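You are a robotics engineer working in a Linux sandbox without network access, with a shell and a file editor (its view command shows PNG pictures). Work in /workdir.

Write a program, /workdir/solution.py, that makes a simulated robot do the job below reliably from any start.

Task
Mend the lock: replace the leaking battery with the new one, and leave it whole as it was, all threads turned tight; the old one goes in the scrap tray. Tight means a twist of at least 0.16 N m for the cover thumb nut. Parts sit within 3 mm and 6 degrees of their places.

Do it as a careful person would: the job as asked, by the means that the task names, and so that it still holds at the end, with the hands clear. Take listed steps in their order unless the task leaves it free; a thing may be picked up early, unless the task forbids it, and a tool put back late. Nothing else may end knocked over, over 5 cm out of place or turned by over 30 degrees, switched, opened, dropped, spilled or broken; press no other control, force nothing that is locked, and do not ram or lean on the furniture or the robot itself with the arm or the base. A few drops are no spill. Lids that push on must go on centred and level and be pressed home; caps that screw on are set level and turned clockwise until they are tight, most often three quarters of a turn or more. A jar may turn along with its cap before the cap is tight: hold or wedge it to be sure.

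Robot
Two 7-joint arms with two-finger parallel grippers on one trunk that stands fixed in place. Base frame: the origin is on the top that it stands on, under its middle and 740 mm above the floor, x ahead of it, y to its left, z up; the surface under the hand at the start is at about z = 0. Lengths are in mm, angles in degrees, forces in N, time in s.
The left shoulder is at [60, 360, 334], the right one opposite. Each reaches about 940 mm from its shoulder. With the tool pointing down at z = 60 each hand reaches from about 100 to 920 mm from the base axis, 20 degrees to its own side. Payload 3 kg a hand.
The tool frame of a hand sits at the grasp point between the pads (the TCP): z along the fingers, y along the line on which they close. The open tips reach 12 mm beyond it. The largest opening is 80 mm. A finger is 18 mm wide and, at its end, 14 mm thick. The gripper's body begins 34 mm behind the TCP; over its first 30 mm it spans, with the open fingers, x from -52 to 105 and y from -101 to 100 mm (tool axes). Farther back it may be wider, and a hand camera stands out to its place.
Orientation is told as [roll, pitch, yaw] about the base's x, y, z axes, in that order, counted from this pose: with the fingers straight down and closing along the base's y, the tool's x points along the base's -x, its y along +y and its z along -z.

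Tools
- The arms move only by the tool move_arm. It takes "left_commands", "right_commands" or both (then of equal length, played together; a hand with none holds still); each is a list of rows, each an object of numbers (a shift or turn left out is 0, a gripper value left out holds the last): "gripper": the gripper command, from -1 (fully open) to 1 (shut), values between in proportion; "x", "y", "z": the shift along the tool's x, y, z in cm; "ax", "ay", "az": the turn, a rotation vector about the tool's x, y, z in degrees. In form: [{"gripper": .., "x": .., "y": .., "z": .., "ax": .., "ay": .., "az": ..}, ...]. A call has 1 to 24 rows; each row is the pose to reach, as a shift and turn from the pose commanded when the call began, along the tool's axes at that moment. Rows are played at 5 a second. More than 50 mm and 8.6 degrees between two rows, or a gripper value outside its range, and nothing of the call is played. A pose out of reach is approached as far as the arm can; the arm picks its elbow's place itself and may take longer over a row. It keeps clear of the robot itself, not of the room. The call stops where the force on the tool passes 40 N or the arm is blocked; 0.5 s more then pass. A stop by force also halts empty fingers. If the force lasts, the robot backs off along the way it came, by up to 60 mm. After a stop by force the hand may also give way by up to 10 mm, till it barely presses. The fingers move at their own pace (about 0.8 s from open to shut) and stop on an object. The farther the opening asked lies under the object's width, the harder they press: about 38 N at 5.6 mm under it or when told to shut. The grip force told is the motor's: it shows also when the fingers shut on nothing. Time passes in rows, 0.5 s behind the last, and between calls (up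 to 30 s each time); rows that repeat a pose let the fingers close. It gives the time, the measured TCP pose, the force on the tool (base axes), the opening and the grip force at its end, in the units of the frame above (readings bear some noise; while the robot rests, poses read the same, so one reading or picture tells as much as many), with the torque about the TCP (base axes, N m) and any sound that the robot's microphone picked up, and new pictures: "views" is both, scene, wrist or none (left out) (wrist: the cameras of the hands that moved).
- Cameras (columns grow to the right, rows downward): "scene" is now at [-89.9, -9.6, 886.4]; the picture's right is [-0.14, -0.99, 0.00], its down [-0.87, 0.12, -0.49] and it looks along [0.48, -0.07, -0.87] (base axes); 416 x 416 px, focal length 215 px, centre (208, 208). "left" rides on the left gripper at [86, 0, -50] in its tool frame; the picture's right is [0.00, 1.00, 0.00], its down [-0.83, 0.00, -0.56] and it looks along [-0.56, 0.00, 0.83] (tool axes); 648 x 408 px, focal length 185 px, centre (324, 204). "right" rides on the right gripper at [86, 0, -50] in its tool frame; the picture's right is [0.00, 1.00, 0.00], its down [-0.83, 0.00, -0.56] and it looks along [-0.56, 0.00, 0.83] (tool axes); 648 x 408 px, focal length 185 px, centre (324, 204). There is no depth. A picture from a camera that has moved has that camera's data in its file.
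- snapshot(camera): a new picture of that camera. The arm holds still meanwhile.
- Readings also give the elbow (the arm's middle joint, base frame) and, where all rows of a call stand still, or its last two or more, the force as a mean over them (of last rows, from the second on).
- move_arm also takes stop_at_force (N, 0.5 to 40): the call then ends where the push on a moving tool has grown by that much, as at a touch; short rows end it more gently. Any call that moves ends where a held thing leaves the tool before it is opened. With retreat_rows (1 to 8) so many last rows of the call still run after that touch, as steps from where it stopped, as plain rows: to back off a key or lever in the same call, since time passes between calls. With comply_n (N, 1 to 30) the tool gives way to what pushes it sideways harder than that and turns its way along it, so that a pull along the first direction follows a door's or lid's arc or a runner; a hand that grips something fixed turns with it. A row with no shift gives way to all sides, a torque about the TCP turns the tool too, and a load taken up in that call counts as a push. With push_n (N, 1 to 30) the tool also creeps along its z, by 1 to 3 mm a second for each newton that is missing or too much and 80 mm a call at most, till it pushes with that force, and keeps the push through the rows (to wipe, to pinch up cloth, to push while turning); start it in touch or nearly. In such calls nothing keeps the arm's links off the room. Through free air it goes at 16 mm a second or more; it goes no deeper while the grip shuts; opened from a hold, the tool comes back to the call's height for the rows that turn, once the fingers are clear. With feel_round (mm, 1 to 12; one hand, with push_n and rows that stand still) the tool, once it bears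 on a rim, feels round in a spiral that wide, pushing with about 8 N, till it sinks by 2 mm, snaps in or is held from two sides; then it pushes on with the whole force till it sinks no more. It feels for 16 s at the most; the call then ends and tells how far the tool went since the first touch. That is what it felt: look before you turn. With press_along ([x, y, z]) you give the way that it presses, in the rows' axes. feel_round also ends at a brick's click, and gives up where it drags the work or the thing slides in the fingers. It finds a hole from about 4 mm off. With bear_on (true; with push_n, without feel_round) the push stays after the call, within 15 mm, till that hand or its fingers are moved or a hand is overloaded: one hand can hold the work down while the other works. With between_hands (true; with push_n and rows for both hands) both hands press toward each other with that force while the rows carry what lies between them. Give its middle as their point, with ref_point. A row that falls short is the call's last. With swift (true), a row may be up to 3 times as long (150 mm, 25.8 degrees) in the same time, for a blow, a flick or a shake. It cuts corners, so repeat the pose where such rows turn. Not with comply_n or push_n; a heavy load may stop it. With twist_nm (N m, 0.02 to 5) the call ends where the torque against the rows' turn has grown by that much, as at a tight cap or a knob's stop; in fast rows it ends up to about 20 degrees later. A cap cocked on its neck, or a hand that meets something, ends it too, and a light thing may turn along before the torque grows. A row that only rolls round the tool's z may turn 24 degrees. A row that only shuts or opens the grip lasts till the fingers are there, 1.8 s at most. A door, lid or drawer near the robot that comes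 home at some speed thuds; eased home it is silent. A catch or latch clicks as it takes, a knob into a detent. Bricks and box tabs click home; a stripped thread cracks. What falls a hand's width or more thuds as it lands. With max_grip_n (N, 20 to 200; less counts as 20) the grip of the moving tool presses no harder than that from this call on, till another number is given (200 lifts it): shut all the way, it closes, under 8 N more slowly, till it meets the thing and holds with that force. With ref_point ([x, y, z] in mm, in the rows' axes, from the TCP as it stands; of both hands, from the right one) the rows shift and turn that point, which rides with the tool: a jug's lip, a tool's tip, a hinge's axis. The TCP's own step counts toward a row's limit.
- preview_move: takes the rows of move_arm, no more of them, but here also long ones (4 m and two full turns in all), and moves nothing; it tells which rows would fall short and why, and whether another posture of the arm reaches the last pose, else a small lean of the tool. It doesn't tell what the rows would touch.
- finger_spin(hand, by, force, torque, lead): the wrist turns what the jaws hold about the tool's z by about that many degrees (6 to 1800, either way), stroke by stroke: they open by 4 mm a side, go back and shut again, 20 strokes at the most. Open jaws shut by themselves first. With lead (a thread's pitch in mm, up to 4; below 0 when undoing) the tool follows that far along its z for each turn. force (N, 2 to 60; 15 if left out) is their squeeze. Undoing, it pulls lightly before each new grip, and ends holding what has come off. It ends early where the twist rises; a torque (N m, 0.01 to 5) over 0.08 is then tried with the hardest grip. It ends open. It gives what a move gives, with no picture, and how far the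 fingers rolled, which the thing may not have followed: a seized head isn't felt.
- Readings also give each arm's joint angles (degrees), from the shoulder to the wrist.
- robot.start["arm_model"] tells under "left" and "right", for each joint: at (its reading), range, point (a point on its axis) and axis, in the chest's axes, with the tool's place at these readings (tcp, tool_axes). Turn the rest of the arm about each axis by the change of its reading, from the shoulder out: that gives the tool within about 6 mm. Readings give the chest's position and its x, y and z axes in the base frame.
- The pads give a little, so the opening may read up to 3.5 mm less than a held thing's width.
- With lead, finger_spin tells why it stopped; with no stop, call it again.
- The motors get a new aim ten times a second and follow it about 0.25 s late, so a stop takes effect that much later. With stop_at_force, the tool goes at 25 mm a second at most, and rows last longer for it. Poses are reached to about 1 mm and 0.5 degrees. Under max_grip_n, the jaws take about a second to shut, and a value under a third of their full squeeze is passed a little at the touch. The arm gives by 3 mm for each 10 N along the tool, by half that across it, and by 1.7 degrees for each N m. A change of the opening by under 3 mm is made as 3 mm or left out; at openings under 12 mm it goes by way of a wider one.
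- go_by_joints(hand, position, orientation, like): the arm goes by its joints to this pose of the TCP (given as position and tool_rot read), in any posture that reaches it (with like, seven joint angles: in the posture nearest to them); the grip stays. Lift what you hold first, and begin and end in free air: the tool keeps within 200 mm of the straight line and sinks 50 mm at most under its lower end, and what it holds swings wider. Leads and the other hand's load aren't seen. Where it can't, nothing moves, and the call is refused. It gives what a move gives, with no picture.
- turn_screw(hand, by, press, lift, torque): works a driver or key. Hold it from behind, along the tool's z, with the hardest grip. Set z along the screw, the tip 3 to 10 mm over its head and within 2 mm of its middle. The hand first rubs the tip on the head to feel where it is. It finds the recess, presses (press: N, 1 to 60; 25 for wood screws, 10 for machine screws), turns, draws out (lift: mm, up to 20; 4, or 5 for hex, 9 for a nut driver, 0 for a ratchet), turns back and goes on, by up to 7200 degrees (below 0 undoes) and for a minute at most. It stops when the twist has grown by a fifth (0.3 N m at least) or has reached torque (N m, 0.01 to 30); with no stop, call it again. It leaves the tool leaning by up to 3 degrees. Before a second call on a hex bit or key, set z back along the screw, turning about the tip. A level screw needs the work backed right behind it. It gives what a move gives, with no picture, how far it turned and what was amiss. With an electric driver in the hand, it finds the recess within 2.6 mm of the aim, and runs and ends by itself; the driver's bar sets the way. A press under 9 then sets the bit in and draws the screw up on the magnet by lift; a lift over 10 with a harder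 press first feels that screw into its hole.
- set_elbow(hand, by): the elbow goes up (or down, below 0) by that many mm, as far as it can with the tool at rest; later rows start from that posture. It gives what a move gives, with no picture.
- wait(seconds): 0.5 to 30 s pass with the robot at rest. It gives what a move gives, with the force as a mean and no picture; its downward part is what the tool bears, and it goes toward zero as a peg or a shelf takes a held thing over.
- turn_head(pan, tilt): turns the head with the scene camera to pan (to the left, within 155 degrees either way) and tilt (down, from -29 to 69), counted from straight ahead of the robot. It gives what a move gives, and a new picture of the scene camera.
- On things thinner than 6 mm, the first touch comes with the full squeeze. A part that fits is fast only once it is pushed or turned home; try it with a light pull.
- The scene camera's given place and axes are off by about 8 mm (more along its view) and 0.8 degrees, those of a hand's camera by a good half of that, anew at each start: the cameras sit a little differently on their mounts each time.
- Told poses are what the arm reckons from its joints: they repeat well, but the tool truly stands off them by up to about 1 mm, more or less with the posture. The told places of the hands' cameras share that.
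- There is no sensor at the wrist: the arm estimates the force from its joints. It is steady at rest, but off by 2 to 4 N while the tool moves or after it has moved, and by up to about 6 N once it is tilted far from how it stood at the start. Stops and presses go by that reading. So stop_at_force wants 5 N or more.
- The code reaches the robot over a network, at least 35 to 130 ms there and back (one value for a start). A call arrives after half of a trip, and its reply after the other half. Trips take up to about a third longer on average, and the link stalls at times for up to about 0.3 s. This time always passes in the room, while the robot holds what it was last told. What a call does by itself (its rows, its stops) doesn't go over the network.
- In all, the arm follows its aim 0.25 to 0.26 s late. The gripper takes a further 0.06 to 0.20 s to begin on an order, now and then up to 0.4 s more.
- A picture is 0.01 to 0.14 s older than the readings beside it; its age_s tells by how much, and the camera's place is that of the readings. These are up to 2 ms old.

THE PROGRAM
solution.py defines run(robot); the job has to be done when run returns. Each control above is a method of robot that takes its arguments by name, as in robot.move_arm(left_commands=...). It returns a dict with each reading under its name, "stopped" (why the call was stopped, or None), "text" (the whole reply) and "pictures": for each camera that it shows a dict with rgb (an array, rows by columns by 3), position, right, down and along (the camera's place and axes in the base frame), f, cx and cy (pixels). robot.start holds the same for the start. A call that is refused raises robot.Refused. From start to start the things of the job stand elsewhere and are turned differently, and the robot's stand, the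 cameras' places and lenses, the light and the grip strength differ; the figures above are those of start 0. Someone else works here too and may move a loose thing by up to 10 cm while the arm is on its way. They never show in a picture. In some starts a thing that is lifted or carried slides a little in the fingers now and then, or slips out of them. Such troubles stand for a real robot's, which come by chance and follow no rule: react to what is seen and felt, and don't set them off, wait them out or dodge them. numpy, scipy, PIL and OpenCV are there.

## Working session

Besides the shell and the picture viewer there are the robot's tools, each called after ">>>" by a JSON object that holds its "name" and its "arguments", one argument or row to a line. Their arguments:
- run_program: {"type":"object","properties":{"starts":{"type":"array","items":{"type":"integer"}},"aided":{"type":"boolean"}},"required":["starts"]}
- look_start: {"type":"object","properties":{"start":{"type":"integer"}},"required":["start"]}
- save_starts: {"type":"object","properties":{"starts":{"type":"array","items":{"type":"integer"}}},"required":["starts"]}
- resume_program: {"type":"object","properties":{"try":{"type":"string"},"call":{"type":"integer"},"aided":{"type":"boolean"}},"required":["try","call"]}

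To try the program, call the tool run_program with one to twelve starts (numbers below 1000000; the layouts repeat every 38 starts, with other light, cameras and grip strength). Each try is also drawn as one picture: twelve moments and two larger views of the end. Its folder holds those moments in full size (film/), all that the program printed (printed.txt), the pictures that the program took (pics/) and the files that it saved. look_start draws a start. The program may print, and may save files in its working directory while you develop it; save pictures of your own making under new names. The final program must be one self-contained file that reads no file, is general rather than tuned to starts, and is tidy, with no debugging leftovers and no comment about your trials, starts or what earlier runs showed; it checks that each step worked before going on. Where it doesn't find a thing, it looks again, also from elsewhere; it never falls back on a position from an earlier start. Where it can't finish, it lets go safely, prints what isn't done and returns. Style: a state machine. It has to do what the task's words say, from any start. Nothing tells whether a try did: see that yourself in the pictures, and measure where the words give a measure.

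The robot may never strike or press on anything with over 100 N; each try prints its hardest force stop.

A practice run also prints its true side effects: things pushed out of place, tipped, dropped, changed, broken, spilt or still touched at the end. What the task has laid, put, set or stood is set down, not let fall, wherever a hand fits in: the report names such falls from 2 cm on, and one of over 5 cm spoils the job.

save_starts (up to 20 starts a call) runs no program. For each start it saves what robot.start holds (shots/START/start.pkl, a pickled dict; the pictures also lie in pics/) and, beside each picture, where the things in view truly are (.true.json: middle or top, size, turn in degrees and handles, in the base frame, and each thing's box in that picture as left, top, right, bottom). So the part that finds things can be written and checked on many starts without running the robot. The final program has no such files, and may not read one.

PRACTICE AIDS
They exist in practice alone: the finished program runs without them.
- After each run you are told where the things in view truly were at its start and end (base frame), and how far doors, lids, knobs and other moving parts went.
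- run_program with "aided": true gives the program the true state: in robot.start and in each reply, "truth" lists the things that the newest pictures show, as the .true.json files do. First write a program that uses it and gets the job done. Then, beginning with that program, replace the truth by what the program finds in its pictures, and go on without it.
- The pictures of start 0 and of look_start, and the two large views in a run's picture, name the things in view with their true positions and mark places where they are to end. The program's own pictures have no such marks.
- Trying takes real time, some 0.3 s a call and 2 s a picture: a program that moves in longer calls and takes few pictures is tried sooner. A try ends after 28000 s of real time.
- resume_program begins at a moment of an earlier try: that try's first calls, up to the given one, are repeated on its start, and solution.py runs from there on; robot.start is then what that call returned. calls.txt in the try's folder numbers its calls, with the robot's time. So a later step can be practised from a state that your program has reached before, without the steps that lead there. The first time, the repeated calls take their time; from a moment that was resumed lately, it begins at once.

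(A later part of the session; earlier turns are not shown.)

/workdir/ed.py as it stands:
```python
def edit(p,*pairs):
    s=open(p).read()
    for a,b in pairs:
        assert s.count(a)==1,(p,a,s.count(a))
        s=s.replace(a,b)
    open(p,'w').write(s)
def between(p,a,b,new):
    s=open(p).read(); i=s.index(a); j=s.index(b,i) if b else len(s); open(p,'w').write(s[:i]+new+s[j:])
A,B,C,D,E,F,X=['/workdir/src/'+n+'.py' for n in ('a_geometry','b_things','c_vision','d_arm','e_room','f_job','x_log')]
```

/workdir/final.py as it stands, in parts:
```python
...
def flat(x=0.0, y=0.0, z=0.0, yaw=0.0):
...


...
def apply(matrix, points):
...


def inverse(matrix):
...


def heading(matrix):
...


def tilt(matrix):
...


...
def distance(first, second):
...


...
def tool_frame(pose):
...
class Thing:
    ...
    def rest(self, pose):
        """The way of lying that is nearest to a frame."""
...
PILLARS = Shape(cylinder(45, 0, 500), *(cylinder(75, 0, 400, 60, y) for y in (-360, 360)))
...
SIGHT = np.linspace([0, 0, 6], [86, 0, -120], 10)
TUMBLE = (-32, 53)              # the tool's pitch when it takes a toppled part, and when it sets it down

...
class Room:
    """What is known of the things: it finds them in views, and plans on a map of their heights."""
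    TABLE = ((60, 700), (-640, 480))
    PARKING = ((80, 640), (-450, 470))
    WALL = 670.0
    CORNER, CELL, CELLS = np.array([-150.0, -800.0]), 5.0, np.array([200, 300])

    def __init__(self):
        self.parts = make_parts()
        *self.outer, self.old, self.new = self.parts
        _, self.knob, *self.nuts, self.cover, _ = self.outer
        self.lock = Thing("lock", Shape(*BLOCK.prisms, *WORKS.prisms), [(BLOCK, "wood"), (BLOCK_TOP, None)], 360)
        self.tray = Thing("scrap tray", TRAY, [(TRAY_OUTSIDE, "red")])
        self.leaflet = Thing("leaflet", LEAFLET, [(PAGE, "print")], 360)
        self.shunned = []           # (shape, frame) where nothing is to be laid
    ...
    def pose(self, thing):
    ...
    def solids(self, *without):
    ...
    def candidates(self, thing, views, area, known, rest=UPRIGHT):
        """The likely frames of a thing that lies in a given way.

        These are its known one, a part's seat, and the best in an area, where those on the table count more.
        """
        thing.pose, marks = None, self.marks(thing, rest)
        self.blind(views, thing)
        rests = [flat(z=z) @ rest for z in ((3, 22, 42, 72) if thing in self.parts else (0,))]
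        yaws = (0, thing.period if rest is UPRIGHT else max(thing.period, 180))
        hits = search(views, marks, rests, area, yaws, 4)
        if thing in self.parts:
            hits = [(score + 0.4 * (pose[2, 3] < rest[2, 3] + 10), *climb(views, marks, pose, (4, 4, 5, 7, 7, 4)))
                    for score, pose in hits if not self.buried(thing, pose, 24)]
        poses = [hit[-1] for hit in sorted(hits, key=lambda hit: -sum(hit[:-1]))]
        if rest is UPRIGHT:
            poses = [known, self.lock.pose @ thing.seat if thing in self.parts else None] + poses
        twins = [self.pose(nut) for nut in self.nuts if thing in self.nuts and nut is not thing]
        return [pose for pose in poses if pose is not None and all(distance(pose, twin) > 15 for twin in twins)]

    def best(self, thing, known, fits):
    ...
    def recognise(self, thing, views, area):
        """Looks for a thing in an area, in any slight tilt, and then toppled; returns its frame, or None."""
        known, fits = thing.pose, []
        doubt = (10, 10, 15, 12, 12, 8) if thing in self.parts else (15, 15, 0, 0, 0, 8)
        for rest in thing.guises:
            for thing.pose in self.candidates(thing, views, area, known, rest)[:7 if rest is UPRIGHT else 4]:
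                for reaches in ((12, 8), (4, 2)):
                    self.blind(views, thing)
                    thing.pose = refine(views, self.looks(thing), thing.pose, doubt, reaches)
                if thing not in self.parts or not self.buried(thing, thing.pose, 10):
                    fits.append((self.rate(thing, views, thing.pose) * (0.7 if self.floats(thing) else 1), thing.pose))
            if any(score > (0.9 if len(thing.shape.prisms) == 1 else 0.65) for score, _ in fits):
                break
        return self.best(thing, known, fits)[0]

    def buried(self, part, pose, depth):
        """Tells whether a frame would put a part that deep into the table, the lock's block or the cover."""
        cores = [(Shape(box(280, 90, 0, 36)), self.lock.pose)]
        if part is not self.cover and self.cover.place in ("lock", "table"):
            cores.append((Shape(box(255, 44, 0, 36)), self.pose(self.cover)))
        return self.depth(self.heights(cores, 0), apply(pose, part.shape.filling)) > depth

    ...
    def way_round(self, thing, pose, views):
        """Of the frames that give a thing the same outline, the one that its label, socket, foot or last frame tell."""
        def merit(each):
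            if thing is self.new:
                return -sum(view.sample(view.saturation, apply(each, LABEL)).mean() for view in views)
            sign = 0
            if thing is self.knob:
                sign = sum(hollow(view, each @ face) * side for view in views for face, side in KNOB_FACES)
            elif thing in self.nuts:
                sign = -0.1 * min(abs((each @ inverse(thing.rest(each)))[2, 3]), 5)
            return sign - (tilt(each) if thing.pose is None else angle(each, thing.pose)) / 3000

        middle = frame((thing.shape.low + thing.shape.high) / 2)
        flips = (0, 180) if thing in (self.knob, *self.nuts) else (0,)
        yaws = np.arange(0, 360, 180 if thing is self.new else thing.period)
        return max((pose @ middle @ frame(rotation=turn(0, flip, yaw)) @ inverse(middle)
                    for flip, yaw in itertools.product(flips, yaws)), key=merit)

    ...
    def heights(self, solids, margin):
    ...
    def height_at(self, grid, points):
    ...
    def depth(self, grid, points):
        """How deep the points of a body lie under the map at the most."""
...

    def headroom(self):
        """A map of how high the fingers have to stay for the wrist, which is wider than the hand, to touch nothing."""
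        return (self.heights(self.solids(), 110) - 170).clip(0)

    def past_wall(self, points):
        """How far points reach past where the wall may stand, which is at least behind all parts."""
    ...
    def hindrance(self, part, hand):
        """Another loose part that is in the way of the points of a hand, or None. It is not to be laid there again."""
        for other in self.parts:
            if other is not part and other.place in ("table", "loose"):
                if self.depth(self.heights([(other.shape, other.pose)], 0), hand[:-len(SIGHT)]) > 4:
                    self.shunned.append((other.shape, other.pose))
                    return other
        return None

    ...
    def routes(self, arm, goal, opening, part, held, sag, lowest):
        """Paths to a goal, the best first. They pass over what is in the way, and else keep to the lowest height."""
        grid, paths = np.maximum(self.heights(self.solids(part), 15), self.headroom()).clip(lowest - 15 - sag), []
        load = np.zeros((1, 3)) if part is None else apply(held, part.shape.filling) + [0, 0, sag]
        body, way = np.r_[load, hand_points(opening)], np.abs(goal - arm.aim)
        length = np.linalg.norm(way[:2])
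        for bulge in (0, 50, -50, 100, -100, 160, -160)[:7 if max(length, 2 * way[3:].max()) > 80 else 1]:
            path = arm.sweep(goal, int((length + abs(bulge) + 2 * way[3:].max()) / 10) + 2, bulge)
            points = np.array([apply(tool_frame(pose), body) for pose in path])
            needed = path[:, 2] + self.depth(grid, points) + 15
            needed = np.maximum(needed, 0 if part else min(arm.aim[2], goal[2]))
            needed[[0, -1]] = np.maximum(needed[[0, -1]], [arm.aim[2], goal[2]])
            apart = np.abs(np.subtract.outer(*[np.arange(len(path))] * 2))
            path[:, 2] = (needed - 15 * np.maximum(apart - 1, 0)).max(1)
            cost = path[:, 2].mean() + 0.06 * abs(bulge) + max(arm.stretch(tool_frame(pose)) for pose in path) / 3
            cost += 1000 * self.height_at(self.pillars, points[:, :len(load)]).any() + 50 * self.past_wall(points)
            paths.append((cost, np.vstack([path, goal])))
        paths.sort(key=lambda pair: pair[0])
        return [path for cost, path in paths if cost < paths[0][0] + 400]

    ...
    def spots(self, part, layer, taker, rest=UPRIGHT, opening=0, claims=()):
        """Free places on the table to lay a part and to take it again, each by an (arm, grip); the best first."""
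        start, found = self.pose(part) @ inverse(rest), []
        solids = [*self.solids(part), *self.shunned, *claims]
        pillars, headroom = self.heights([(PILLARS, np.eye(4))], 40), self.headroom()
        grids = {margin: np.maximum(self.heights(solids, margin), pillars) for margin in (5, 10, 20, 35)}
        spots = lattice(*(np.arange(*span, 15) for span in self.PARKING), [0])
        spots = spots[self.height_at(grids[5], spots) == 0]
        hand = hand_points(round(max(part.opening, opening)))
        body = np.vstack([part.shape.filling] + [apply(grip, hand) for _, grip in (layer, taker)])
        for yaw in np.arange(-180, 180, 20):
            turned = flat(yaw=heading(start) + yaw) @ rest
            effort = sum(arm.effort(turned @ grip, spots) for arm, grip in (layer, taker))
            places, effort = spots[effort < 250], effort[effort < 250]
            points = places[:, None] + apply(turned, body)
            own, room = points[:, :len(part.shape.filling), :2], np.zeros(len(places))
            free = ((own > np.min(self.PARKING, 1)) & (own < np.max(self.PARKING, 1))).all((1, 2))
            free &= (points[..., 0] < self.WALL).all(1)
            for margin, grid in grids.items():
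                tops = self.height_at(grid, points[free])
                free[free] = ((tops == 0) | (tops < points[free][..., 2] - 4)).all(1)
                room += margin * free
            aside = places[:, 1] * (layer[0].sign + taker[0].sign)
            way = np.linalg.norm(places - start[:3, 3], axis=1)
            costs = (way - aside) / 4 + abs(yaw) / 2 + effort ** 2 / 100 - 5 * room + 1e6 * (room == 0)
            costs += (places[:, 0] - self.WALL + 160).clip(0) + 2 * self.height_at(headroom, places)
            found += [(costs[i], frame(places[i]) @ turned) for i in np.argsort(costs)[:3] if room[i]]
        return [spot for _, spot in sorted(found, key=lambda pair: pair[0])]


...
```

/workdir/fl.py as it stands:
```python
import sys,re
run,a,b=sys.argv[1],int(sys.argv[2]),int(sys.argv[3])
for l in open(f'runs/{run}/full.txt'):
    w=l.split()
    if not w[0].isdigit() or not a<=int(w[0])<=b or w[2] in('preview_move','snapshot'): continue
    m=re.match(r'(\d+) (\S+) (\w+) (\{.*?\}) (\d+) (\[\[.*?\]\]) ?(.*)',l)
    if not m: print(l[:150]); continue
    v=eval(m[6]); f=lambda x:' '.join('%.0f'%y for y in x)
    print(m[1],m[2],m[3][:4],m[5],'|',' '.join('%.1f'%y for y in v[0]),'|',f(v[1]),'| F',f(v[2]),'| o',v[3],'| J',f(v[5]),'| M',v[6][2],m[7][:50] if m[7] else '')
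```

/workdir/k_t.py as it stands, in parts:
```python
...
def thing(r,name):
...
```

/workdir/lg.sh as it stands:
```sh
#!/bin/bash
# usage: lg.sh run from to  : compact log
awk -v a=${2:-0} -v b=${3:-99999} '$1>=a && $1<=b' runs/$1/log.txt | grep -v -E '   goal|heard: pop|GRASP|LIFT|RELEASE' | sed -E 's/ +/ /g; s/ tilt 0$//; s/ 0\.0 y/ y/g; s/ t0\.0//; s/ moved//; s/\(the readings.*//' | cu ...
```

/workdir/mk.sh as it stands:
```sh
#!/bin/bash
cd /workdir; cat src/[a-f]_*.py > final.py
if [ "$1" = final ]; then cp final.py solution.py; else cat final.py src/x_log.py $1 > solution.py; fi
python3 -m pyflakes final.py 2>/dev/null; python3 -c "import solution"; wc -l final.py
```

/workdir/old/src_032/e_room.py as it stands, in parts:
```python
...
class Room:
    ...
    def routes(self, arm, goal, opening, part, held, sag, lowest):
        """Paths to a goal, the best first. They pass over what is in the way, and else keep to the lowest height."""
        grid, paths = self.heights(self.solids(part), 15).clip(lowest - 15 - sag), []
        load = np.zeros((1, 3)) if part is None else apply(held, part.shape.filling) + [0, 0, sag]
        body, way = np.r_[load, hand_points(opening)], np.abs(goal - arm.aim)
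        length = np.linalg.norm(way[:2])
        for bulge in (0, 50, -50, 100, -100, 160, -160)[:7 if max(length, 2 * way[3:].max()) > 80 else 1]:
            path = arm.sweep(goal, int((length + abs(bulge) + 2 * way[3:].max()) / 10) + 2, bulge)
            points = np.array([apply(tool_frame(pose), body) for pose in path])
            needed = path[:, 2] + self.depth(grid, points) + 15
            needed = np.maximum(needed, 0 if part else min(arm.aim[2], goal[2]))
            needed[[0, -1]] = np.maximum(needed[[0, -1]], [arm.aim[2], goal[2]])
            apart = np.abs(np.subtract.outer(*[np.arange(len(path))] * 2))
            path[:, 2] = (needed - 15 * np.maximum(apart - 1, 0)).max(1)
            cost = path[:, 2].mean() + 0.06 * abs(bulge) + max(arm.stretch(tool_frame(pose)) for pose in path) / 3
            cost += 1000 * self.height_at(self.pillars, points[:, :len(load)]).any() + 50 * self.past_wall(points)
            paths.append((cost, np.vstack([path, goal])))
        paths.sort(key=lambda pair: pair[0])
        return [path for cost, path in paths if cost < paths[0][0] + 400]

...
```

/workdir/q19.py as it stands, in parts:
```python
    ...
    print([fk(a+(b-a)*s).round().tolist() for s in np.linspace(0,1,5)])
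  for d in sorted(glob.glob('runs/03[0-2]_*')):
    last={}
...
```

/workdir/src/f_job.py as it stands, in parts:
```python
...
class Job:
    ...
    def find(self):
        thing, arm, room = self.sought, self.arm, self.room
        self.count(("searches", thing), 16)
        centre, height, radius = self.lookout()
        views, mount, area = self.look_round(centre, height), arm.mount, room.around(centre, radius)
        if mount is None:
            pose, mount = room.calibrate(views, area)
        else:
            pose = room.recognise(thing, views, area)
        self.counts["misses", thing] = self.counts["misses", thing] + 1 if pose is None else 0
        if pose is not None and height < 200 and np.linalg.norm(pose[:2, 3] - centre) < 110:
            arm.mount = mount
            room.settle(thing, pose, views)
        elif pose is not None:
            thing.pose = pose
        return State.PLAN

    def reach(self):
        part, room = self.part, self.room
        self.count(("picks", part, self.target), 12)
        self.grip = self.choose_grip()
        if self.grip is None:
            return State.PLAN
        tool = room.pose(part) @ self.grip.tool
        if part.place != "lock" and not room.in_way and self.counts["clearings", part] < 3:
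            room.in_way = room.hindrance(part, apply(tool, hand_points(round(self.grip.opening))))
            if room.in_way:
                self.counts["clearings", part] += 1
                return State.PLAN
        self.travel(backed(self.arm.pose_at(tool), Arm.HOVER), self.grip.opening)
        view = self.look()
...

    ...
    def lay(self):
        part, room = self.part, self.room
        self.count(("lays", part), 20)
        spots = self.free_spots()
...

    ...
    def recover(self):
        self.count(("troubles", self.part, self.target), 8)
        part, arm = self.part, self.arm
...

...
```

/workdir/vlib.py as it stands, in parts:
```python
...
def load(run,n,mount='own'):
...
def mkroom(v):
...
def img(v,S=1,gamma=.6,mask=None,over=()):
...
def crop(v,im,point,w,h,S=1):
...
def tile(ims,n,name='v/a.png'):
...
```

```bash
cd /workdir && W=150 ./lg.sh 035_start86 1259 | grep -v -E 'lock \(|settle lock|FIND lock' | head -40; python3 fl.py 035_start86 515 519 | cut -c1-160; python3 - <<'E'
import pickle,glob
last=None
for f in sorted(glob.glob('/workdir/runs/035_start86/p*.pkl'))[60:96]:
    p=pickle.load(open(f,'rb'))
    s=[(t['name'][-5:],t['centre'],t['tilt']) for t in p['truth'] if 'nut' in t['name'] and t['centre'][1]>200]
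    if s: print(f[-7:-4],s)
E
```

```text
1259.9 #787 recog p137 3 far nut (422.2 450.7 -3.8 y26.6 t3.1) 1.0 6.8s
1259.9 #787 settle far nut loose t180 ERR -0.4 -0.5 14.3 y20.6 tilt 180
1259.9 #787 REACH far nut l
1259.9 #788 grip c2 [422, 451, 16, 0, -32, -63] rest t95
1270.7 #791 refit p138 far nut 0.97 (-0.4 0.2 y-0.0) ERR -0.4 -0.1 14.3 y20.6 tilt 180
1276.1 #795 held p139 0.71 d -0.0 0.5 a-0.0 op 22.3 ERR 0.2 -0.3 14.5 y21.6 tilt 180
1277.4 #796 LAY far nut l
1284.0 #800 ! set_elbow left hand out of reach, approached as far as the arm can: row 1
1284.0 #801 held p140 0.66 d -0.0 0.7 a-0.0 op 22.3 ERR 1.6 -7.1 18.1 y11.7 tilt 95
1288.6 #803 touch z14.6
1292.9 #807 FIND far nut l
1306.3 #819 recog p144 3 far nut (439.9 449.2 12.3 y-132.3 t90.6) 0.89 7.6s
1306.3 #819 settle far nut loose t90 ERR -0.2 -7.0 17.1 y1.7 tilt 90
1306.3 #819 REACH far nut l
1306.3 #820 grip c3 [428, 459, 16, 0, -32, -42] rest t5
1318.4 #823 refit p145 far nut 0.72 (-0.1 0.0 1.6 y0.0) ERR -0.1 -5.5 17.1 y1.7 tilt 90
1323.7 #827 held p146 0.00 d -0.0 0.8 a-0.0 op 22.3 ERR -0.0 -4.9 17.4 y-0.4 tilt 90
1325.1 #828 LAY far nut l
1334.0 #833 ! set_elbow left hand out of reach, approached as far as the arm can: row 1
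1334.0 #834 held p147 0.81 d 0.0 0.8 a-0.0 op 22.3 ERR -1.1 0.0 3.7 y-22.1 tilt 5
1338.6 #836 touch z17.7
1342.9 #840 FIND far nut l
1354.5 #852 recog p151 3 far nut (408.2 448.5 0.1 y-46.4 t3.3) 0.99 3.3s
1354.5 #852 settle far nut table t0 ERR -0.0 0.5 y-16.4
1354.5 #852 REACH far nut l
1362.2 #856 refit p152 far nut 1.00 (-0.5 0.3 y0.0) ERR -0.1 -0.0 y-16.4
1367.5 #860 held p153 1.00 d 0.0 0.1 a0.0 op 22.6 ERR 0.1 -0.5 0.3 y21.5 tilt 1
1369.0 #861 SEAT far nut l
1371.1 #864 ! move_arm stopped in row 6 (left hand): the held thing left the tool; the commanded pose is now the measured one
1371.1 #864 TROUBLE it slipped out of the fingers
1371.1 #864 RECOVER far nut l
1391.0 #880 FIND far nut l
1408.3 #892 ! set_elbow left hand out of reach, approached as far as the arm can: row 1
1408.3 #893 recog p159 3 far nut (411.8 417.1 -0.1 y-15.0 t3.7) 0.99 4.9s
1408.3 #893 settle far nut table t0 ERR 0.1 -0.2 y12.9
1408.3 #893 REACH far nut l
1408.3 #893 GIVE_UP far nut l
518 870.6 move 14 | 499.6 330.1 84.0 | -0 -0 -62 | F -2 0 1 | o 35.1 | J 33 14 -26 148 18 20 -71 | M 0.18 
061 [('b nut', [498.0, 372.0, 7.0], 180), ('b nut', [500.0, 330.0, 7.0], 0)]
062 [('b nut', [498.0, 372.0, 7.0], 180), ('b nut', [500.0, 330.0, 7.0], 0)]
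063 [('b nut', [498.0, 372.0, 7.0], 180), ('b nut', [500.0, 330.0, 7.0], 0)]
064 [('b nut', [498.0, 372.0, 7.0], 180), ('b nut', [500.0, 330.0, 7.0], 0)]
065 [('b nut', [498.0, 372.0, 7.0], 180), ('b nut', [500.0, 330.0, 7.0], 0)]
066 [('b nut', [498.0, 372.0, 7.0], 180), ('b nut', [500.0, 330.0, 7.0], 0)]
067 [('b nut', [498.0, 372.0, 7.0], 180), ('b nut', [500.0, 330.0, 7.0], 0)]
068 [('b nut', [419.0, 454.0, 59.0], 101), ('b nut', [500.0, 330.0, 7.0], 0)]
069 [('b nut', [419.0, 450.0, 12.0], 90), ('b nut', [500.0, 330.0, 7.0], 0)]
070 [('b nut', [419.0, 450.0, 12.0], 90), ('b nut', [500.0, 330.0, 7.0], 0)]
071 [('b nut', [419.0, 450.0, 12.0], 90), ('b nut', [500.0, 330.0, 7.0], 0)]
072 [('b nut', [419.0, 450.0, 12.0], 90), ('b nut', [500.0, 330.0, 7.0], 0)]
073 [('b nut', [419.0, 450.0, 12.0], 90), ('b nut', [500.0, 330.0, 7.0], 0)]
074 [('b nut', [419.0, 450.0, 12.0], 90), ('b nut', [500.0, 330.0, 7.0], 0)]
075 [('b nut', [419.0, 450.0, 12.0], 90), ('b nut', [500.0, 330.0, 7.0], 0)]
076 [('b nut', [419.0, 450.0, 12.0], 90), ('b nut', [500.0, 330.0, 7.0], 0)]
077 [('b nut', [419.0, 450.0, 12.0], 90), ('b nut', [499.0, 329.0, 7.0], 1)]
078 [('b nut', [419.0, 450.0, 12.0], 90)]
079 [('b nut', [419.0, 450.0, 12.0], 90)]
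080 [('b nut', [419.0, 450.0, 12.0], 90)]
081 [('b nut', [419.0, 450.0, 12.0], 90)]
082 [('b nut', [419.0, 450.0, 12.0], 90)]
083 [('b nut', [419.0, 450.0, 12.0], 90)]
084 [('b nut', [419.0, 450.0, 12.0], 90)]
085 [('b nut', [419.0, 450.0, 12.0], 90)]
086 [('b nut', [419.0, 450.0, 12.0], 90)]
087 [('b nut', [419.0, 450.0, 12.0], 90)]
088 [('b nut', [419.0, 450.0, 12.0], 90)]
089 [('b nut', [419.0, 450.0, 12.0], 90)]
090 [('b nut', [419.0, 450.0, 12.0], 90)]
091 [('b nut', [419.0, 450.0, 12.0], 90)]
092 [('b nut', [419.0, 450.0, 12.0], 90)]
093 [('b nut', [419.0, 450.0, 12.0], 90)]
094 [('b nut', [419.0, 450.0, 12.0], 90)]
095 [('b nut', [419.0, 450.0, 12.0], 90)]
096 [('b nut', [419.0, 450.0, 12.0], 90)]
```

```bash
cd /workdir && cat vlib.py
```

```text
exec(open('/workdir/final.py').read())
import pickle,glob,time,os
TN={'lever':'door lever','thumb turn':'thumb turn','cover':'lock cover','clamp':'battery clamp','old battery':'leaking battery','new battery':'new battery','near nut':'cover thumb nut','far nut':'cover thumb nut','lock':'door lock','scrap tray':'scrap tray','leaflet':'leaflet'}
def raw(run,n):
    d=pickle.load(open(f'/workdir/runs/{run}/p{n:03d}.pkl','rb')); d['pic']['rgb']=cv2.imdecode(d['png'],1); return d
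def load(run,n,mount='own'):
    d=raw(run,n)
    if d['cam']=='scene': v=View(d['pic'])
    else:
        pose,op,m=d['arm']; m=m if isinstance(mount,str) else mount
        v=View(d['pic'],np.eye(4) if m is None else m,[(Shape(*HAND[:2],*fingers(op)),tool_frame(pose))])
    v.d=d; return v
def mkroom(v):
    r=Room(); r.by={t.name:t for t in (r.lock,r.tray,r.leaflet,*r.parts)}
    for k,(pl,po) in v.d['things'].items(): r.by[k].place,r.by[k].pose=pl,po
    return r
def truth(v,name,near=None):
    ts=[t for t in v.d['truth'] or () if t['name']==TN[name]]
    if not ts: return None
    t=ts[0] if near is None else min(ts,key=lambda t:np.linalg.norm(np.array(t['centre'][:2])-near[:2,3]))
    return flat(*t['centre'][:2],t['foot_top_z'][0],t['yaw'])@flat(0,-51.7*(name=='lever'))
def err(T,P,period=360):
    if T is None or P is None: return 'None'
    d=inverse(T)@P; return '%.1f %.1f %.1f y%.1f t%.0f'%(*d[:3,3],wrap(heading(d),period),tilt(d))
def img(v,S=1,gamma=.6,mask=None,over=()):
    im=(255*np.clip(v.rgb[...,::-1]/1.25,0,1)**gamma).astype(np.uint8) if mask is None else cv2.cvtColor((255*v.mask(mask)).astype(np.uint8),cv2.COLOR_GRAY2BGR)
    im=cv2.resize(im,None,fx=S,fy=S,interpolation=cv2.INTER_CUBIC)
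    for k,(sh,P) in enumerate(over):
        if P is not None:
            for u in v.outline(sh,P)[1]: cv2.circle(im,tuple(((u+.5)*S).astype(int)),0,[(0,255,0),(0,0,255),(255,0,255)][k%3],-1)
    return im
def crop(v,im,point,w,h,S=1):
    c=((v.project(np.asarray(point,float))+.5)*S).astype(int); c=np.clip(c,0,v.size*S).astype(int)
    return cv2.copyMakeBorder(im,h,h,w,w,0)[c[1]+h-h//2:c[1]+2*h-h//2,c[0]+w-w//2:c[0]+2*w-w//2].copy()
def tile(ims,n,name='v/a.png'):
    ims=list(ims)
    while len(ims)%n: ims.append(ims[0]*0)
    cv2.imwrite('/workdir/'+name,np.vstack([np.hstack(ims[i:i+n]) for i in range(0,len(ims),n)]))
def pf(F): return 'None' if F is None else '(%.1f %.1f %.1f y%.1f t%.1f)'%(*F[:3,3],heading(F),tilt(F))
```

```bash
cd /workdir && grep -n 'near nut' runs/035_start86/log.txt | sed -E 's/ +/ /g' | cut -c1-140 | head -40; grep -A3 -E 'LAY near nut' runs/035_start86/log.txt | cut -c1-140 | head
```

```text
71: 317.1 #185 REACH near nut l
73: 321.9 #189 refit p30 near nut 1.00 moved (-0.3 0.1 0.0 y0.0 t0.0) ERR 0.6 -0.4 0.0 y0.4 tilt 0
74: 321.9 #189 GRASP near nut l
75: 327.6 #192 UNSCREW near nut l
77: 393.3 #208 LIFT near nut l
79: 394.7 #210 LAY near nut l
83: 407.7 #217 RELEASE near nut l
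84: 410.4 #220 refit p33 near nut 1.00 moved (-1.0 -0.3 0.0 y0.0 t0.0) ERR 0.2 -0.1 0.0 y-12.8 tilt 0
171: 606.5 #343 REACH near nut l
172: 614.0 #348 refit p58 near nut 1.00 moved (-0.5 0.1 0.0 y0.0 t0.0) ERR -0.1 -0.6 0.0 y-12.8 tilt 0
173: 614.0 #348 GRASP near nut l
174: 619.4 #351 LIFT near nut l
176: 620.8 #353 SEAT near nut l
179: 622.6 #356 RECOVER near nut l
183: 650.7 #374 FIND near nut l
184: 662.1 #386 recog p65 3 near nut (498.7 372.4 -3.3 y14.0 t6.4) 1.0 4.3s
185: 662.1 #386 settle near nut loose t174 ERR -0.5 -1.3 14.3 y-6.8 tilt 180
186: 662.1 #386 REACH near nut l
188: 668.9 #389 refit p66 near nut 0.88 moved (-0.1 -0.8 0.1 y0.0 t0.0) ERR 0.0 -0.8 14.3 y-6.8 tilt 180
189: 668.9 #389 GRASP near nut l
190: 676.0 #394 LIFT near nut l
192: 677.4 #396 LAY near nut l
197: 688.9 #403 RELEASE near nut l
199: 693.2 #407 FIND near nut l
200: 706.5 #419 recog p72 3 near nut (499.3 330.2 0.0 y23.4 t4.4) 1.0 4.3s
201: 718.4 #422 FIND near nut l
202: 729.5 #434 recog p75 3 near nut (500.4 330.9 0.5 y3.0 t6.2) 0.97 4.7s
203: 729.5 #434 settle near nut loose t6 ERR -0.4 -0.9 0.5 y8.0 tilt 0
204: 729.5 #434 REACH near nut l
206: 740.3 #438 refit p76 near nut 1.00 moved (-0.3 0.1 0.0 y-0.0 t0.0) ERR -0.1 -1.0 0.5 y8.0 tilt 0
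207: 740.3 #438 GRASP near nut l
208: 745.4 #441 LIFT near nut l
210: 746.8 #443 LAY near nut l
214: 759.6 #451 RELEASE near nut l
216: 762.2 #454 refit p79 near nut 1.00 moved (0.2 -0.5 0.0 y-0.0 t0.0) ERR -0.2 0.4 0.0 y-21.0 tilt 0
217: 762.2 #454 REACH near nut l
218: 766.0 #458 refit p80 near nut 1.00 moved (-0.3 0.1 0.0 y-0.0 t0.0) ERR 0.1 0.2 0.0 y-21.0 tilt 0
219: 766.0 #458 GRASP near nut l
220: 771.3 #461 LIFT near nut l
222: 772.7 #463 SEAT near nut l
 394.7 #210 LAY near nut l
 403.1 #215    held p32 0.88 d -0.0 0.5 a0.0 op 23.5 ERR -0.1 1.2 -0.5 y-11.8 tilt 0
 404.2 #216    goal [575.0, 360.0, 14.7, 0.0, 0.0, -26.6]
 407.7 #217    touch z14.5
--
 677.4 #396 LAY near nut l
 684.3 #400    ! set_elbow left hand out of reach, approached as far as the arm can: row 1
 684.3 #401    held p68 0.44 d 0.0 0.6 a-0.0 op 23.8 ERR -1.6 -7.1 19.6 y-12.4 tilt 101
 685.5 #402    goal [426.9, 448.7, 13.5, -0.0, 53.0, -34.5]
--
```

```bash
cd /workdir && sed -n '177,205p' runs/035_start86/log.txt | sed -E 's/ +/ /g' | cut -c1-160; cat reg.py
```

```text
 622.6 #356 ! move_arm stopped in row 5 (left hand): the held thing left the tool; the commanded pose is now the measured one
 622.6 #356 TROUBLE it slipped out of the fingers
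 622.6 #356 RECOVER near nut l
 626.6 #359 FIND lock l
 639.8 #371 recog p62 3 lock (255.4 -105.6 0.0 y-126.7 t0.0) 0.97 2.8s
 639.8 #371 settle lock table t0 ERR 0.9 -0.1 0.0 y0.3 tilt 0
 650.7 #374 FIND near nut l
 662.1 #386 recog p65 3 near nut (498.7 372.4 -3.3 y14.0 t6.4) 1.0 4.3s
 662.1 #386 settle near nut loose t174 ERR -0.5 -1.3 14.3 y-6.8 tilt 180
 662.1 #386 REACH near nut l
 662.1 #387 grip c4 [498, 370, 17, -1, -26, -120] rest t95
 668.9 #389 refit p66 near nut 0.88 moved (-0.1 -0.8 0.1 y0.0 t0.0) ERR 0.0 -0.8 14.3 y-6.8 tilt 180
 668.9 #389 GRASP near nut l
 676.0 #394 LIFT near nut l
 676.0 #395 held p67 0.58 d 0.0 1.4 a-0.0 op 23.8 ERR -0.2 -0.9 14.4 y-7.9 tilt 180
 677.4 #396 LAY near nut l
 684.3 #400 ! set_elbow left hand out of reach, approached as far as the arm can: row 1
 684.3 #401 held p68 0.44 d 0.0 0.6 a-0.0 op 23.8 ERR -1.6 -7.1 19.6 y-12.4 tilt 101
 685.5 #402 goal [426.9, 448.7, 13.5, -0.0, 53.0, -34.5]
 688.9 #403 touch z14.6
 688.9 #403 RELEASE near nut l
 693.2 #407 refit p69 lever 0.53 moved (0.8 -1.2 0.0 y0.0 t0.0) ERR 0.8 -0.9 0.0 y-0.1 tilt 0
 693.2 #407 FIND near nut l
 706.5 #419 recog p72 3 near nut (499.3 330.2 0.0 y23.4 t4.4) 1.0 4.3s
 718.4 #422 FIND near nut l
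 729.5 #434 recog p75 3 near nut (500.4 330.9 0.5 y3.0 t6.2) 0.97 4.7s
 729.5 #434 settle near nut loose t6 ERR -0.4 -0.9 0.5 y8.0 tilt 0
 729.5 #434 REACH near nut l
 729.5 #435 grip c61 [500, 330, 14, 3, 1, -42] rest t0
# re-run recorded recognitions: reg.py 'name regex' runs...
from vlib import *
import sys
for run in sys.argv[2:]:
    log=open(f'runs/{run}/log.txt').read()
    for m in re.finditer(r'recog p(\d+) (\d) (.*?) (\(.*?\)|None) (\S+)',log):
        n,k,name=int(m[1]),int(m[2]),m[3]
        if not re.search(sys.argv[1],name): continue
        vs=[load(run,i) for i in range(n-k+1,n+1)]; r=mkroom(vs[-1]); th=r.by[name]
        Ts=[truth(v,name,th.pose) for v in vs]; T=next((t for t in Ts if t is not None),None)
        high=bool(np.mean([v.d["arm"][0][2] for v in vs])>240)
        c=th.pose[:2,3] if th.pose is not None else vs[0].d['arm'][0][:2]
        t0=time.time(); P=r.recognise(th,vs,r.around(c,320 if high else 150))
        if P is not None:
            T=next((t for t in (truth(v,name,P) for v in vs) if t is not None),None); s=r.rate(th,vs,P); r.settle(th,P,vs); P=th.pose
        print(run[4:],'p%d'%n,name,'H'*high,'was',m[4],m[5],'now',P is not None and '%.2f %s'%(s,th.place),err(T,P,th.period),'%.0fs'%(time.time()-t0),flush=True)
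```

```bash
cd /workdir && t=$(grep 'lever is not where' runs/035_start74/log.txt | head -1 | awk '{print $1}'); W=150 ./lg.sh 035_start74 $(python3 -c "print($t-8)") | grep -v -E 'lock \(|settle lock|FIND lock|RECOVER' | head -60; sed -i 's/03\[0-2\]_\*/035_*/' q19.py; python3 q19.py | tail -n +4; grep -h leant runs/035*/full.txt | cut -c1-250; grep -c set_elbow runs/035*/full.txt | tr '\n' ' '; grep -c 'set_elbow' runs/035*/log.txt | tr '\n' ' '
```

```text
1006.0 #612 ! move_arm heard: snap
1008.7 #615 refit p104 lock 0.93 (-0.3 -0.1 y-0.1) ERR -0.2 -0.9 y0.6
1008.7 #615 refit p104 thumb turn 1.00 (-0.1 0.6 y0.8) ERR -0.9 1.0 -0.0 y0.4
1008.7 #615 REACH lever l
1013.7 #619 refit p105 lever 0.05 (-3.7 2.3 y0.7) ERR 50.3 19.0 1.0 y90.6 tilt 90
1013.7 #619 TROUBLE the lever is not where it should be
1030.4 #634 FIND lever l
1048.0 #646 recog p111 3 lever (593.2 314.2 9.0 y58.5 t89.6) 0.71 14.7s
1048.0 #646 settle lever loose t90 ERR -50.8 29.4 11.9 y-89.8 tilt 90
1048.0 #646 REACH lever l
1048.0 #647 grip c272 [604, 302, 16, 0, 0, -47] rest t90
1068.5 #650 ! set_elbow left hand out of reach, approached as far as the arm can: row 1
1068.5 #651 refit p112 lever 0.62 (0.0 -0.1 -0.6 y0.0 t0.7) ERR -50.9 28.9 11.9 y-89.2 tilt 90
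1073.9 #654 TROUBLE the fingers did not get it
1091.5 #669 FIND lever l
1110.7 #681 recog p118 3 lever (588.8 309.8 8.3 y112.6 t87.3) 0.66 10.0s
1110.7 #681 settle lever loose t90 ERR -51.5 30.0 11.9 y-89.9 tilt 90
1110.7 #681 REACH lever l
1110.7 #682 grip c264 [600, 298, 16, 0, 0, -46] rest t90
1124.8 #685 refit p119 lever 0.61 (0.0 -0.0 -1.5 y0.0 t0.5) ERR -51.5 28.6 11.9 y-89.4 tilt 90
1130.3 #688 TROUBLE the fingers did not get it
1147.9 #703 FIND lever l
1168.5 #715 recog p125 3 lever (584.0 305.6 9.1 y111.3 t87.9) 0.66 7.5s
1168.5 #715 settle lever loose t90 ERR -50.1 28.9 11.9 y-89.0 tilt 90
1168.5 #715 REACH lever l
1168.5 #716 grip c232 [595, 294, 16, 0, 0, -45] rest t90
1180.2 #719 refit p126 lever 0.71 (0.0 -0.6 -0.6 y0.0 t0.2) ERR -50.6 28.2 11.9 y-88.8 tilt 90
1185.7 #722 TROUBLE the fingers did not get it
1203.3 #737 FIND lever l
1221.3 #749 recog p132 3 lever (508.0 227.7 10.3 y-52.5 t88.6) 0.83 24.7s
1221.3 #749 settle lever loose t90 ERR 51.9 30.2 11.9 y62.1 tilt 90
1221.3 #749 REACH lever l
1221.3 #750 grip c71 [520, 217, 16, 0, 0, -44] rest t90
1250.0 #753 refit p133 lever 0.87 (0.0 -0.1 -0.2 y0.0 t0.2) ERR 52.0 30.1 11.9 y62.3 tilt 90
1255.2 #757 held p134 0.68 d 0.0 -0.7 a0.0 op 22.8 ERR 56.1 45.3 11.9 y77.3 tilt 90
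1256.7 #758 LAY lever l
1264.2 #762 ! set_elbow left hand out of reach, approached as far as the arm can: row 1
1264.2 #763 held p135 0.74 d 0.0 -0.6 a-0.0 op 22.8 ERR 51.8 72.3 11.4 y-91.0 tilt 90
1268.9 #765 touch z15.9
1271.6 #768 refit p136 lever 0.69 (0.0 0.3 -0.2 y0.0 t0.8) ERR 52.0 30.4 11.9 y61.9 tilt 90
1271.6 #768 REACH lever l
1271.6 #769 grip c3 [549, 405, 16, 0, -32, -103] rest t5
1281.7 #774 refit p137 lever 0.60 (0.0 -0.8 -2.0 y-0.0 t2.2) ERR 52.8 28.3 11.9 y59.7 tilt 90
1287.1 #778 held p138 0.56 d 0.0 -1.1 a0.0 op 22.8 ERR 50.9 77.2 12.0 y34.9 tilt 90
1288.5 #779 LAY lever l
1293.9 #783 held p139 0.64 d 0.0 -1.9 a0.0 op 22.8 ERR -1.8 0.3 -2.3 y-0.4 tilt 5
1298.7 #785 touch z14.6
1303.2 #789 FIND lever l
1316.7 #801 recog p143 3 lever (469.3 135.9 -1.1 y74.6 t0.6) 0.89 7.6s
1316.7 #801 settle lever table t0 ERR -0.6 -0.5 y-0.4
1316.7 #801 REACH lever l
1327.1 #804 refit p144 lever 0.89 (0.2 0.4 y0.3) ERR -0.4 -0.1 y-0.1
1332.5 #808 held p145 0.92 d -0.0 0.2 a0.1 op 22.8 ERR -0.7 -0.1 y-0.1
1334.2 #809 SEAT lever l
1341.4 #814 refit p146 lock 0.90 (-0.2 0.2 y-0.0) ERR -0.1 -0.5 y0.6
1341.4 #814 held p146 0.87 d -0.0 0.7 a-4.0 op 22.8 ERR -0.8 0.1 9.9 y-0.3 tilt 5
1345.9 #816 touch z102.0
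1345.9 #816 FASTEN lever l
1348.4 #817 ! move_arm heard: snap
1351.0 #820 refit p147 lock 0.96 (0.1 -0.6 y-0.0) ERR 0.0 -1.1 y0.6
035_start74 139 140 leaflet [ 539. -272.] [ 540. -290.] lever
035_start86 067 069 leaflet [536.  -6.] [541. -11.] near nut
runs/035_start100/full.txt:0 runs/035_start62/full.txt:0 runs/035_start68/full.txt:1 runs/035_start69/full.txt:3 runs/035_start70/full.txt:2 runs/035_start72/full.txt:1 runs/035_start74/full.txt:4 runs/035_start75/full.txt:2 runs/035_start80/full.txt:0 runs/035_start86/full.txt:10 runs/035_start88/full.txt:2 runs/035_start89/full.txt:1 runs/035_start100/log.txt:0 runs/035_start62/log.txt:0 runs/035_start68/log.txt:1 runs/035_start69/log.txt:3 runs/035_start70/log.txt:2 runs/035_start72/log.txt:1 runs/035_start74/log.txt:3 runs/035_start75/log.txt:2 runs/035_start80/log.txt:0 runs/035_start86/log.txt:10 runs/035_start88/log.txt:2 runs/035_start89/log.txt:1 
```

```bash
cd /workdir && python3 fl.py 035_start74 779 795 | cut -c1-150; python3 fl.py 035_start86 396 407 | cut -c1-150; cat > q21.py <<'E'
from vlib import *
ims=[]
for n in (109,110,111,112,116,117,118,119):
    v=load('035_start74',n); r=mkroom(v)
    P=mkroom(load('035_start74',112 if n<113 else 119)).by['lever'].pose
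    ims.append(crop(v,img(v,2,over=[(r.by['lever'].shape,P)]),apply(P,[0,50,20]),330,260,2))
tile(ims,4)
E
python3 q21.py
```

```text
779 1288.5 move 2 | 549.9 402.6 25.9 | 0 -32 -106 | F 2 1 -2 | o 22.8 | J -30 33 17 125 28 43 -143 | M -0.16 
782 1293.9 move 17 | 469.0 130.5 62.2 | 0 53 -105 | F 5 -2 -1 | o 22.8 | J 59 32 -15 123 -42 63 -29 | M 0.28 
784 1295.1 move 1 | 468.9 131.9 61.2 | 0 53 -105 | F 5 -2 0 | o 22.8 | J 59 32 -15 124 -42 63 -29 | M 0.12 
785 1298.7 move 15 | 469.6 131.7 14.6 | 0 53 -105 | F 5 -2 2 | o 22.8 | J 58 39 -14 121 -42 60 -26 | M 0.24 stopped in row 15 (left hand): the force o
786 1299.9 move 1 | 469.6 131.6 14.6 | 0 53 -105 | F 6 -2 1 | o 37.0 | J 58 39 -14 121 -42 60 -26 | M 0.21 
787 1301.6 move 5 | 461.8 104.8 16.2 | 0 53 -105 | F 4 -1 1 | o 37.0 | J 59 40 -12 118 -40 62 -26 | M -0.03 
788 1303.2 move 5 | 446.8 51.3 58.7 | 0 53 -105 | F 7 -1 0 | o 37.0 | J 61 37 -10 113 -37 71 -28 | M 0.34 
792 1308.2 move 19 | 470.7 195.2 139.9 | 0 0 -167 | F 2 -0 1 | o 79.9 | J 13 3 9 149 -1 28 -144 | M -0.26 
396 677.4 move 2 | 498.7 370.5 26.3 | -2 -25 -120 | F -1 0 -3 | o 23.8 | J -7 26 1 134 30 41 -153 | M 0.11 
399 682.9 move 19 | 427.5 447.9 60.2 | 0 53 -34 | F -1 2 -2 | o 23.8 | J 45 38 -43 130 -4 66 -34 | M 0.09 
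400 684.3 set_ 0 | 426.9 448.5 59.9 | 0 53 -34 | F -0 3 -2 | o 23.8 | J 20 30 -20 129 -20 69 -21 | M 0.25 left hand out of reach, approached as far as
402 685.5 move 1 | 427.0 448.3 59.8 | 0 53 -34 | F -0 2 -2 | o 23.8 | J 20 30 -20 129 -20 69 -21 | M 0.25 
403 688.9 move 15 | 427.5 448.5 14.6 | 0 53 -34 | F -1 2 -2 | o 23.8 | J 19 37 -19 127 -18 64 -20 | M 0.25 stopped in row 14 (left hand): the force on
404 690.0 move 1 | 427.4 448.5 14.5 | 0 53 -34 | F -0 2 -2 | o 37.7 | J 19 37 -19 127 -18 64 -20 | M 0.23 
405 691.6 move 5 | 449.8 432.1 16.4 | 0 53 -34 | F -2 2 -3 | o 37.7 | J 19 39 -18 122 -17 68 -20 | M 0.17 
406 693.2 move 5 | 496.1 400.4 58.6 | 0 53 -34 | F -1 2 -2 | o 37.7 | J 20 38 -16 114 -15 78 -21 | M 0.12 
```

View /workdir/v/a.png

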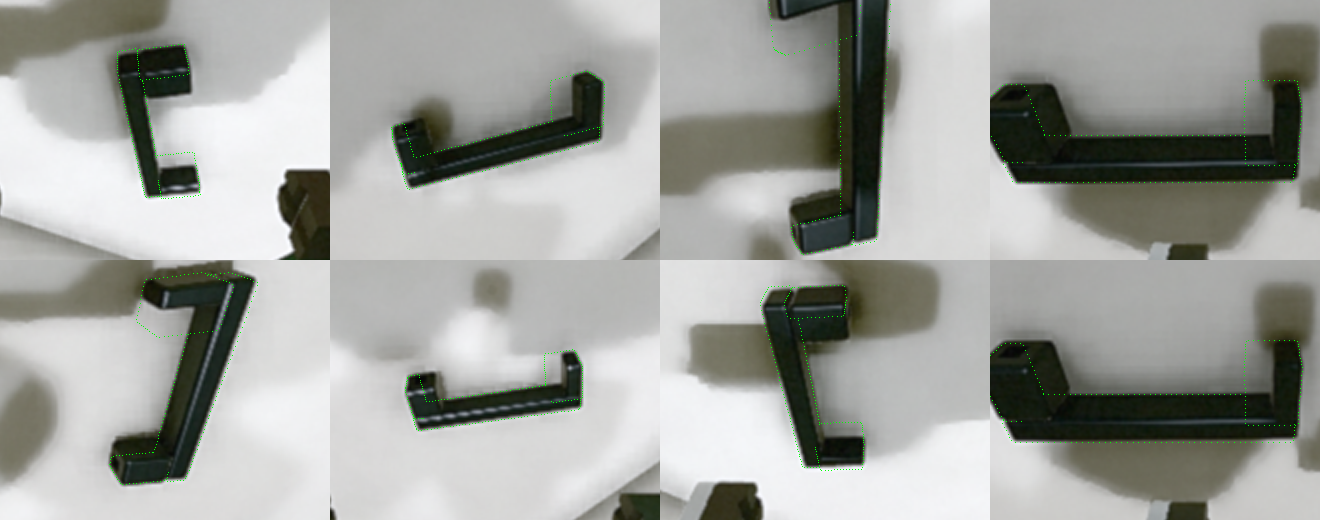

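```bash
cd /workdir && python3 - <<'E'
from ed import *
edit(B,('''TUMBLE = (-32, 53) ''','''WRIST = np.array([[0, 0, -170.0], [0, 0, -230], [0, 0, -290]])       # its axis, also as the hand backs off
TUMBLE = (-32, 53) '''))
edit(E,('''    def headroom(self):
        """A map of how high the fingers have to stay for the wrist, which is wider than the hand, to touch nothing."""
        return (self.heights(self.solids(), 110) - 170).clip(0)

''',''),
('''        grid, paths = np.maximum(self.heights(self.solids(part), 15), self.headroom()).clip(lowest - 15 - sag), []
''','''        grid, paths = self.heights(self.solids(part), 15).clip(lowest - 15 - sag), []
        wide = self.heights(self.solids(part), self.GIRTH)
'''),
('''            needed = path[:, 2] + self.depth(grid, points) + 15
''','''            wrists = np.array([apply(tool_frame(pose), WRIST) for pose in path])
            needed = path[:, 2] + np.maximum(self.depth(grid, points), self.depth(wide, wrists)) + 15
'''),
('''        pillars, headroom = self.heights([(PILLARS, np.eye(4))], 40), self.headroom()
''','''        pillars, wide = self.heights([(PILLARS, np.eye(4))], 40), self.heights(self.solids(part), self.GIRTH)
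'''),
('''        for yaw in np.arange(-180, 180, 20):
            turned = flat(yaw=heading(start) + yaw) @ rest
''','''        wrists = np.vstack([apply(grip, WRIST) for _, grip in (layer, taker)])
        for yaw in np.arange(-180, 180, 20):
            turned = flat(yaw=heading(start) + yaw) @ rest
'''),
('''            costs += (places[:, 0] - self.WALL + 160).clip(0) + 2 * self.height_at(headroom, places)
''','''            costs += (places[:, 0] - self.WALL + 160).clip(0)
            costs += 2 * self.depth(wide, places[:, None] + apply(turned, wrists)).clip(0)
'''),
('''    WALL = 670.0
''','''    WALL = 670.0
    GIRTH = 110.0               # how far the wrist and the forearm's end stand out from the tool's axis
'''),
('''        twins = [self.pose(nut) for nut in self.nuts if thing in self.nuts and nut is not thing]
        return [pose for pose in poses if pose is not None and all(distance(pose, twin) > 15 for twin in twins)]
''','''        return [pose for pose in poses if pose is not None]
'''),
('''        """Tells whether a frame would put a part that deep into the table, the lock's block or the cover."""
''','''        """Tells whether a frame puts a part that deep into the table, the block or the cover, or a nut on its twin."""
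        if part in self.nuts and any(nut is not part and distance(pose, self.pose(nut)) < 15 for nut in self.nuts):
            return True
'''),
('''            if any(score > (0.9 if len(thing.shape.prisms) == 1 else 0.65) for score, _ in fits):''',
'''            if any(score > 0.9 for score, _ in fits):'''),
('''                sign = -0.1 * min(abs((each @ inverse(thing.rest(each)))[2, 3]), 5)
''','''                ground = each @ inverse(thing.rest(each))
                sign = -0.1 * min(abs(ground[2, 3]), 5) - tilt(ground) / 50
'''),
('''        yaws = np.arange(0, 360, 180 if thing is self.new else thing.period)
''','''        yaws = np.arange(0, 360, 5 if thing in self.nuts else 180 if thing is self.new else thing.period)
'''),
('''        for other in self.parts:
            if other is not part and other.place in ("table", "loose"):
                if self.depth(self.heights([(other.shape, other.pose)], 0), hand[:-len(SIGHT)]) > 4:''',
'''        hand = hand[:-len(SIGHT)].clip([-np.inf, -np.inf, 0])
        for other in self.parts:
            if other is not part and other.place in ("table", "loose"):
                if self.depth(self.heights([(other.shape, other.pose)], 0), hand) > 4:'''))
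edit(F,('''("searches", thing), 16)''','''("searches", thing), 30)'''),('''("picks", part, self.target), 12)''','''("picks", part, self.target), 24)'''),('''("lays", part), 20)''','''("lays", part), 30)'''),('''("troubles", self.part, self.target), 8)''','''("troubles", self.part, self.target), 12)'''))
E
./mk.sh; export OMP_NUM_THREADS=1; R=$(grep -l 'recog.* lever' runs/03[0-5]*/log.txt | cut -d/ -f2); echo $R; (timeout 550 python3 reg.py lever $R > r1.out &) ; timeout 560 python3 reg.py nut $(grep -l 'recog.* nut' runs/035*/log.txt | cut -d/ -f2) > r2.out; cat r2.out | cut -c1-140; cat r1.out | cut -c1-140
```

```text
1700 final.py
030_start10 030_start11 030_start8 032_start62 032_start67 035_start68 035_start74
start100 p72 far nut  was (573.2 445.3 0.4 y39.2 t3.8) 0.98 now 0.98 table -0.2 -0.3 0.0 y16.1 t0 3s
start69 p76 far nut  was (635.2 341.3 -1.5 y9.6 t2.8) 0.97 now 0.97 table 0.2 0.7 0.0 y7.6 t0 3s
start69 p79 far nut  was (634.3 341.2 -0.1 y8.4 t4.6) 1.0 now 1.00 table 1.1 0.3 0.0 y21.4 t0 5s
start70 p76 far nut  was (396.1 -30.3 0.2 y-4.7 t2.5) 0.99 now 0.99 table -0.1 0.2 0.0 y9.2 t0 3s
start74 p70 near nut  was (374.3 25.0 -3.1 y-19.1 t8.9) 1.0 now 1.00 loose 0.8 0.2 14.5 y6.9 t171 4s
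start74 p77 near nut  was (399.7 359.8 11.6 y-157.2 t89.3) 0.98 now 0.98 loose -0.4 6.7 17.1 y2.3 t90 5s
start74 p84 near nut  was (468.5 390.6 0.2 y-89.8 t2.0) 1.0 now 1.00 table 0.3 -0.7 0.0 y20.2 t0 3s
start74 p92 near nut  was (470.2 352.7 0.2 y-4.4 t0.9) 0.99 now 0.99 table 0.8 0.0 0.0 y13.6 t0 4s
start80 p33 far nut  was (157.0 -160.3 0.4 y-5.5 t2.7) 0.96 now 0.96 table -1.2 0.1 0.0 y11.4 t0 4s
start86 p65 near nut  was (498.7 372.4 -3.3 y14.0 t6.4) 1.0 now 1.00 loose -0.5 -1.3 14.3 y8.1 t174 5s
start86 p72 near nut  was (499.3 330.2 0.0 y23.4 t4.4) 1.0 now 0.77 loose -0.1 -7.4 17.1 y1.0 t90 8s
start86 p75 near nut  was (500.4 330.9 0.5 y3.0 t6.2) 0.97 now 0.98 loose 6.4 2.3 3.1 y21.7 t48 8s
start86 p90 far nut  was (411.0 456.4 12.3 y-127.1 t89.7) 0.97 now 0.97 loose 1.0 10.2 17.1 y-1.2 t90 8s
start86 p93 far nut  was (410.4 456.2 11.5 y-126.2 t89.3) 0.93 now 0.93 loose -0.0 10.5 17.1 y0.8 t90 4s
start86 p112 far nut  was (410.3 456.0 10.7 y-128.6 t87.6) 0.86 now 0.86 loose 0.3 -7.7 17.1 y1.7 t90 7s
start86 p119 far nut  was (410.1 456.0 11.6 y-127.1 t88.5) 0.83 now 0.83 loose -0.1 10.5 17.1 y1.9 t90 8s
start86 p126 far nut  was (410.3 456.1 11.0 y-125.8 t88.5) 0.93 now 0.93 loose 0.0 10.3 17.1 y1.4 t90 5s
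start86 p137 far nut  was (422.2 450.7 -3.8 y26.6 t3.1) 1.0 now 1.00 loose -0.4 -0.5 14.3 y-19.4 t180 4s
start86 p144 far nut  was (439.9 449.2 12.3 y-132.3 t90.6) 0.89 now 0.89 loose -0.2 -7.0 17.1 y1.7 t90 6s
start86 p151 far nut  was (408.2 448.5 0.1 y-46.4 t3.3) 0.99 now 0.99 table -0.0 0.5 0.0 y-21.4 t0 4s
start86 p159 far nut  was (411.8 417.1 -0.1 y-15.0 t3.7) 0.99 now 0.99 table 0.1 -0.2 0.0 y12.9 t0 4s
start10 p25 lever H was (544.9 312.2 -1.0 y-7.0 t1.1) 0.95 now 0.95 table 0.1 0.5 0.0 y-0.0 t0 7s
start11 p80 lever  was (419.8 388.4 -0.7 y115.1 t0.1) 0.91 now 0.91 table 0.1 -1.1 0.0 y0.1 t0 7s
start8 p33 lever  was (192.9 -113.8 73.9 y-118.1 t2.3) 0.76 now 0.76 lock 1.6 -0.8 2.9 y-0.1 t2 35s
start8 p41 lever  was (192.8 -113.9 74.0 y-118.1 t2.2) 0.77 now 0.77 lock 0.9 -1.3 3.0 y-0.1 t2 32s
```

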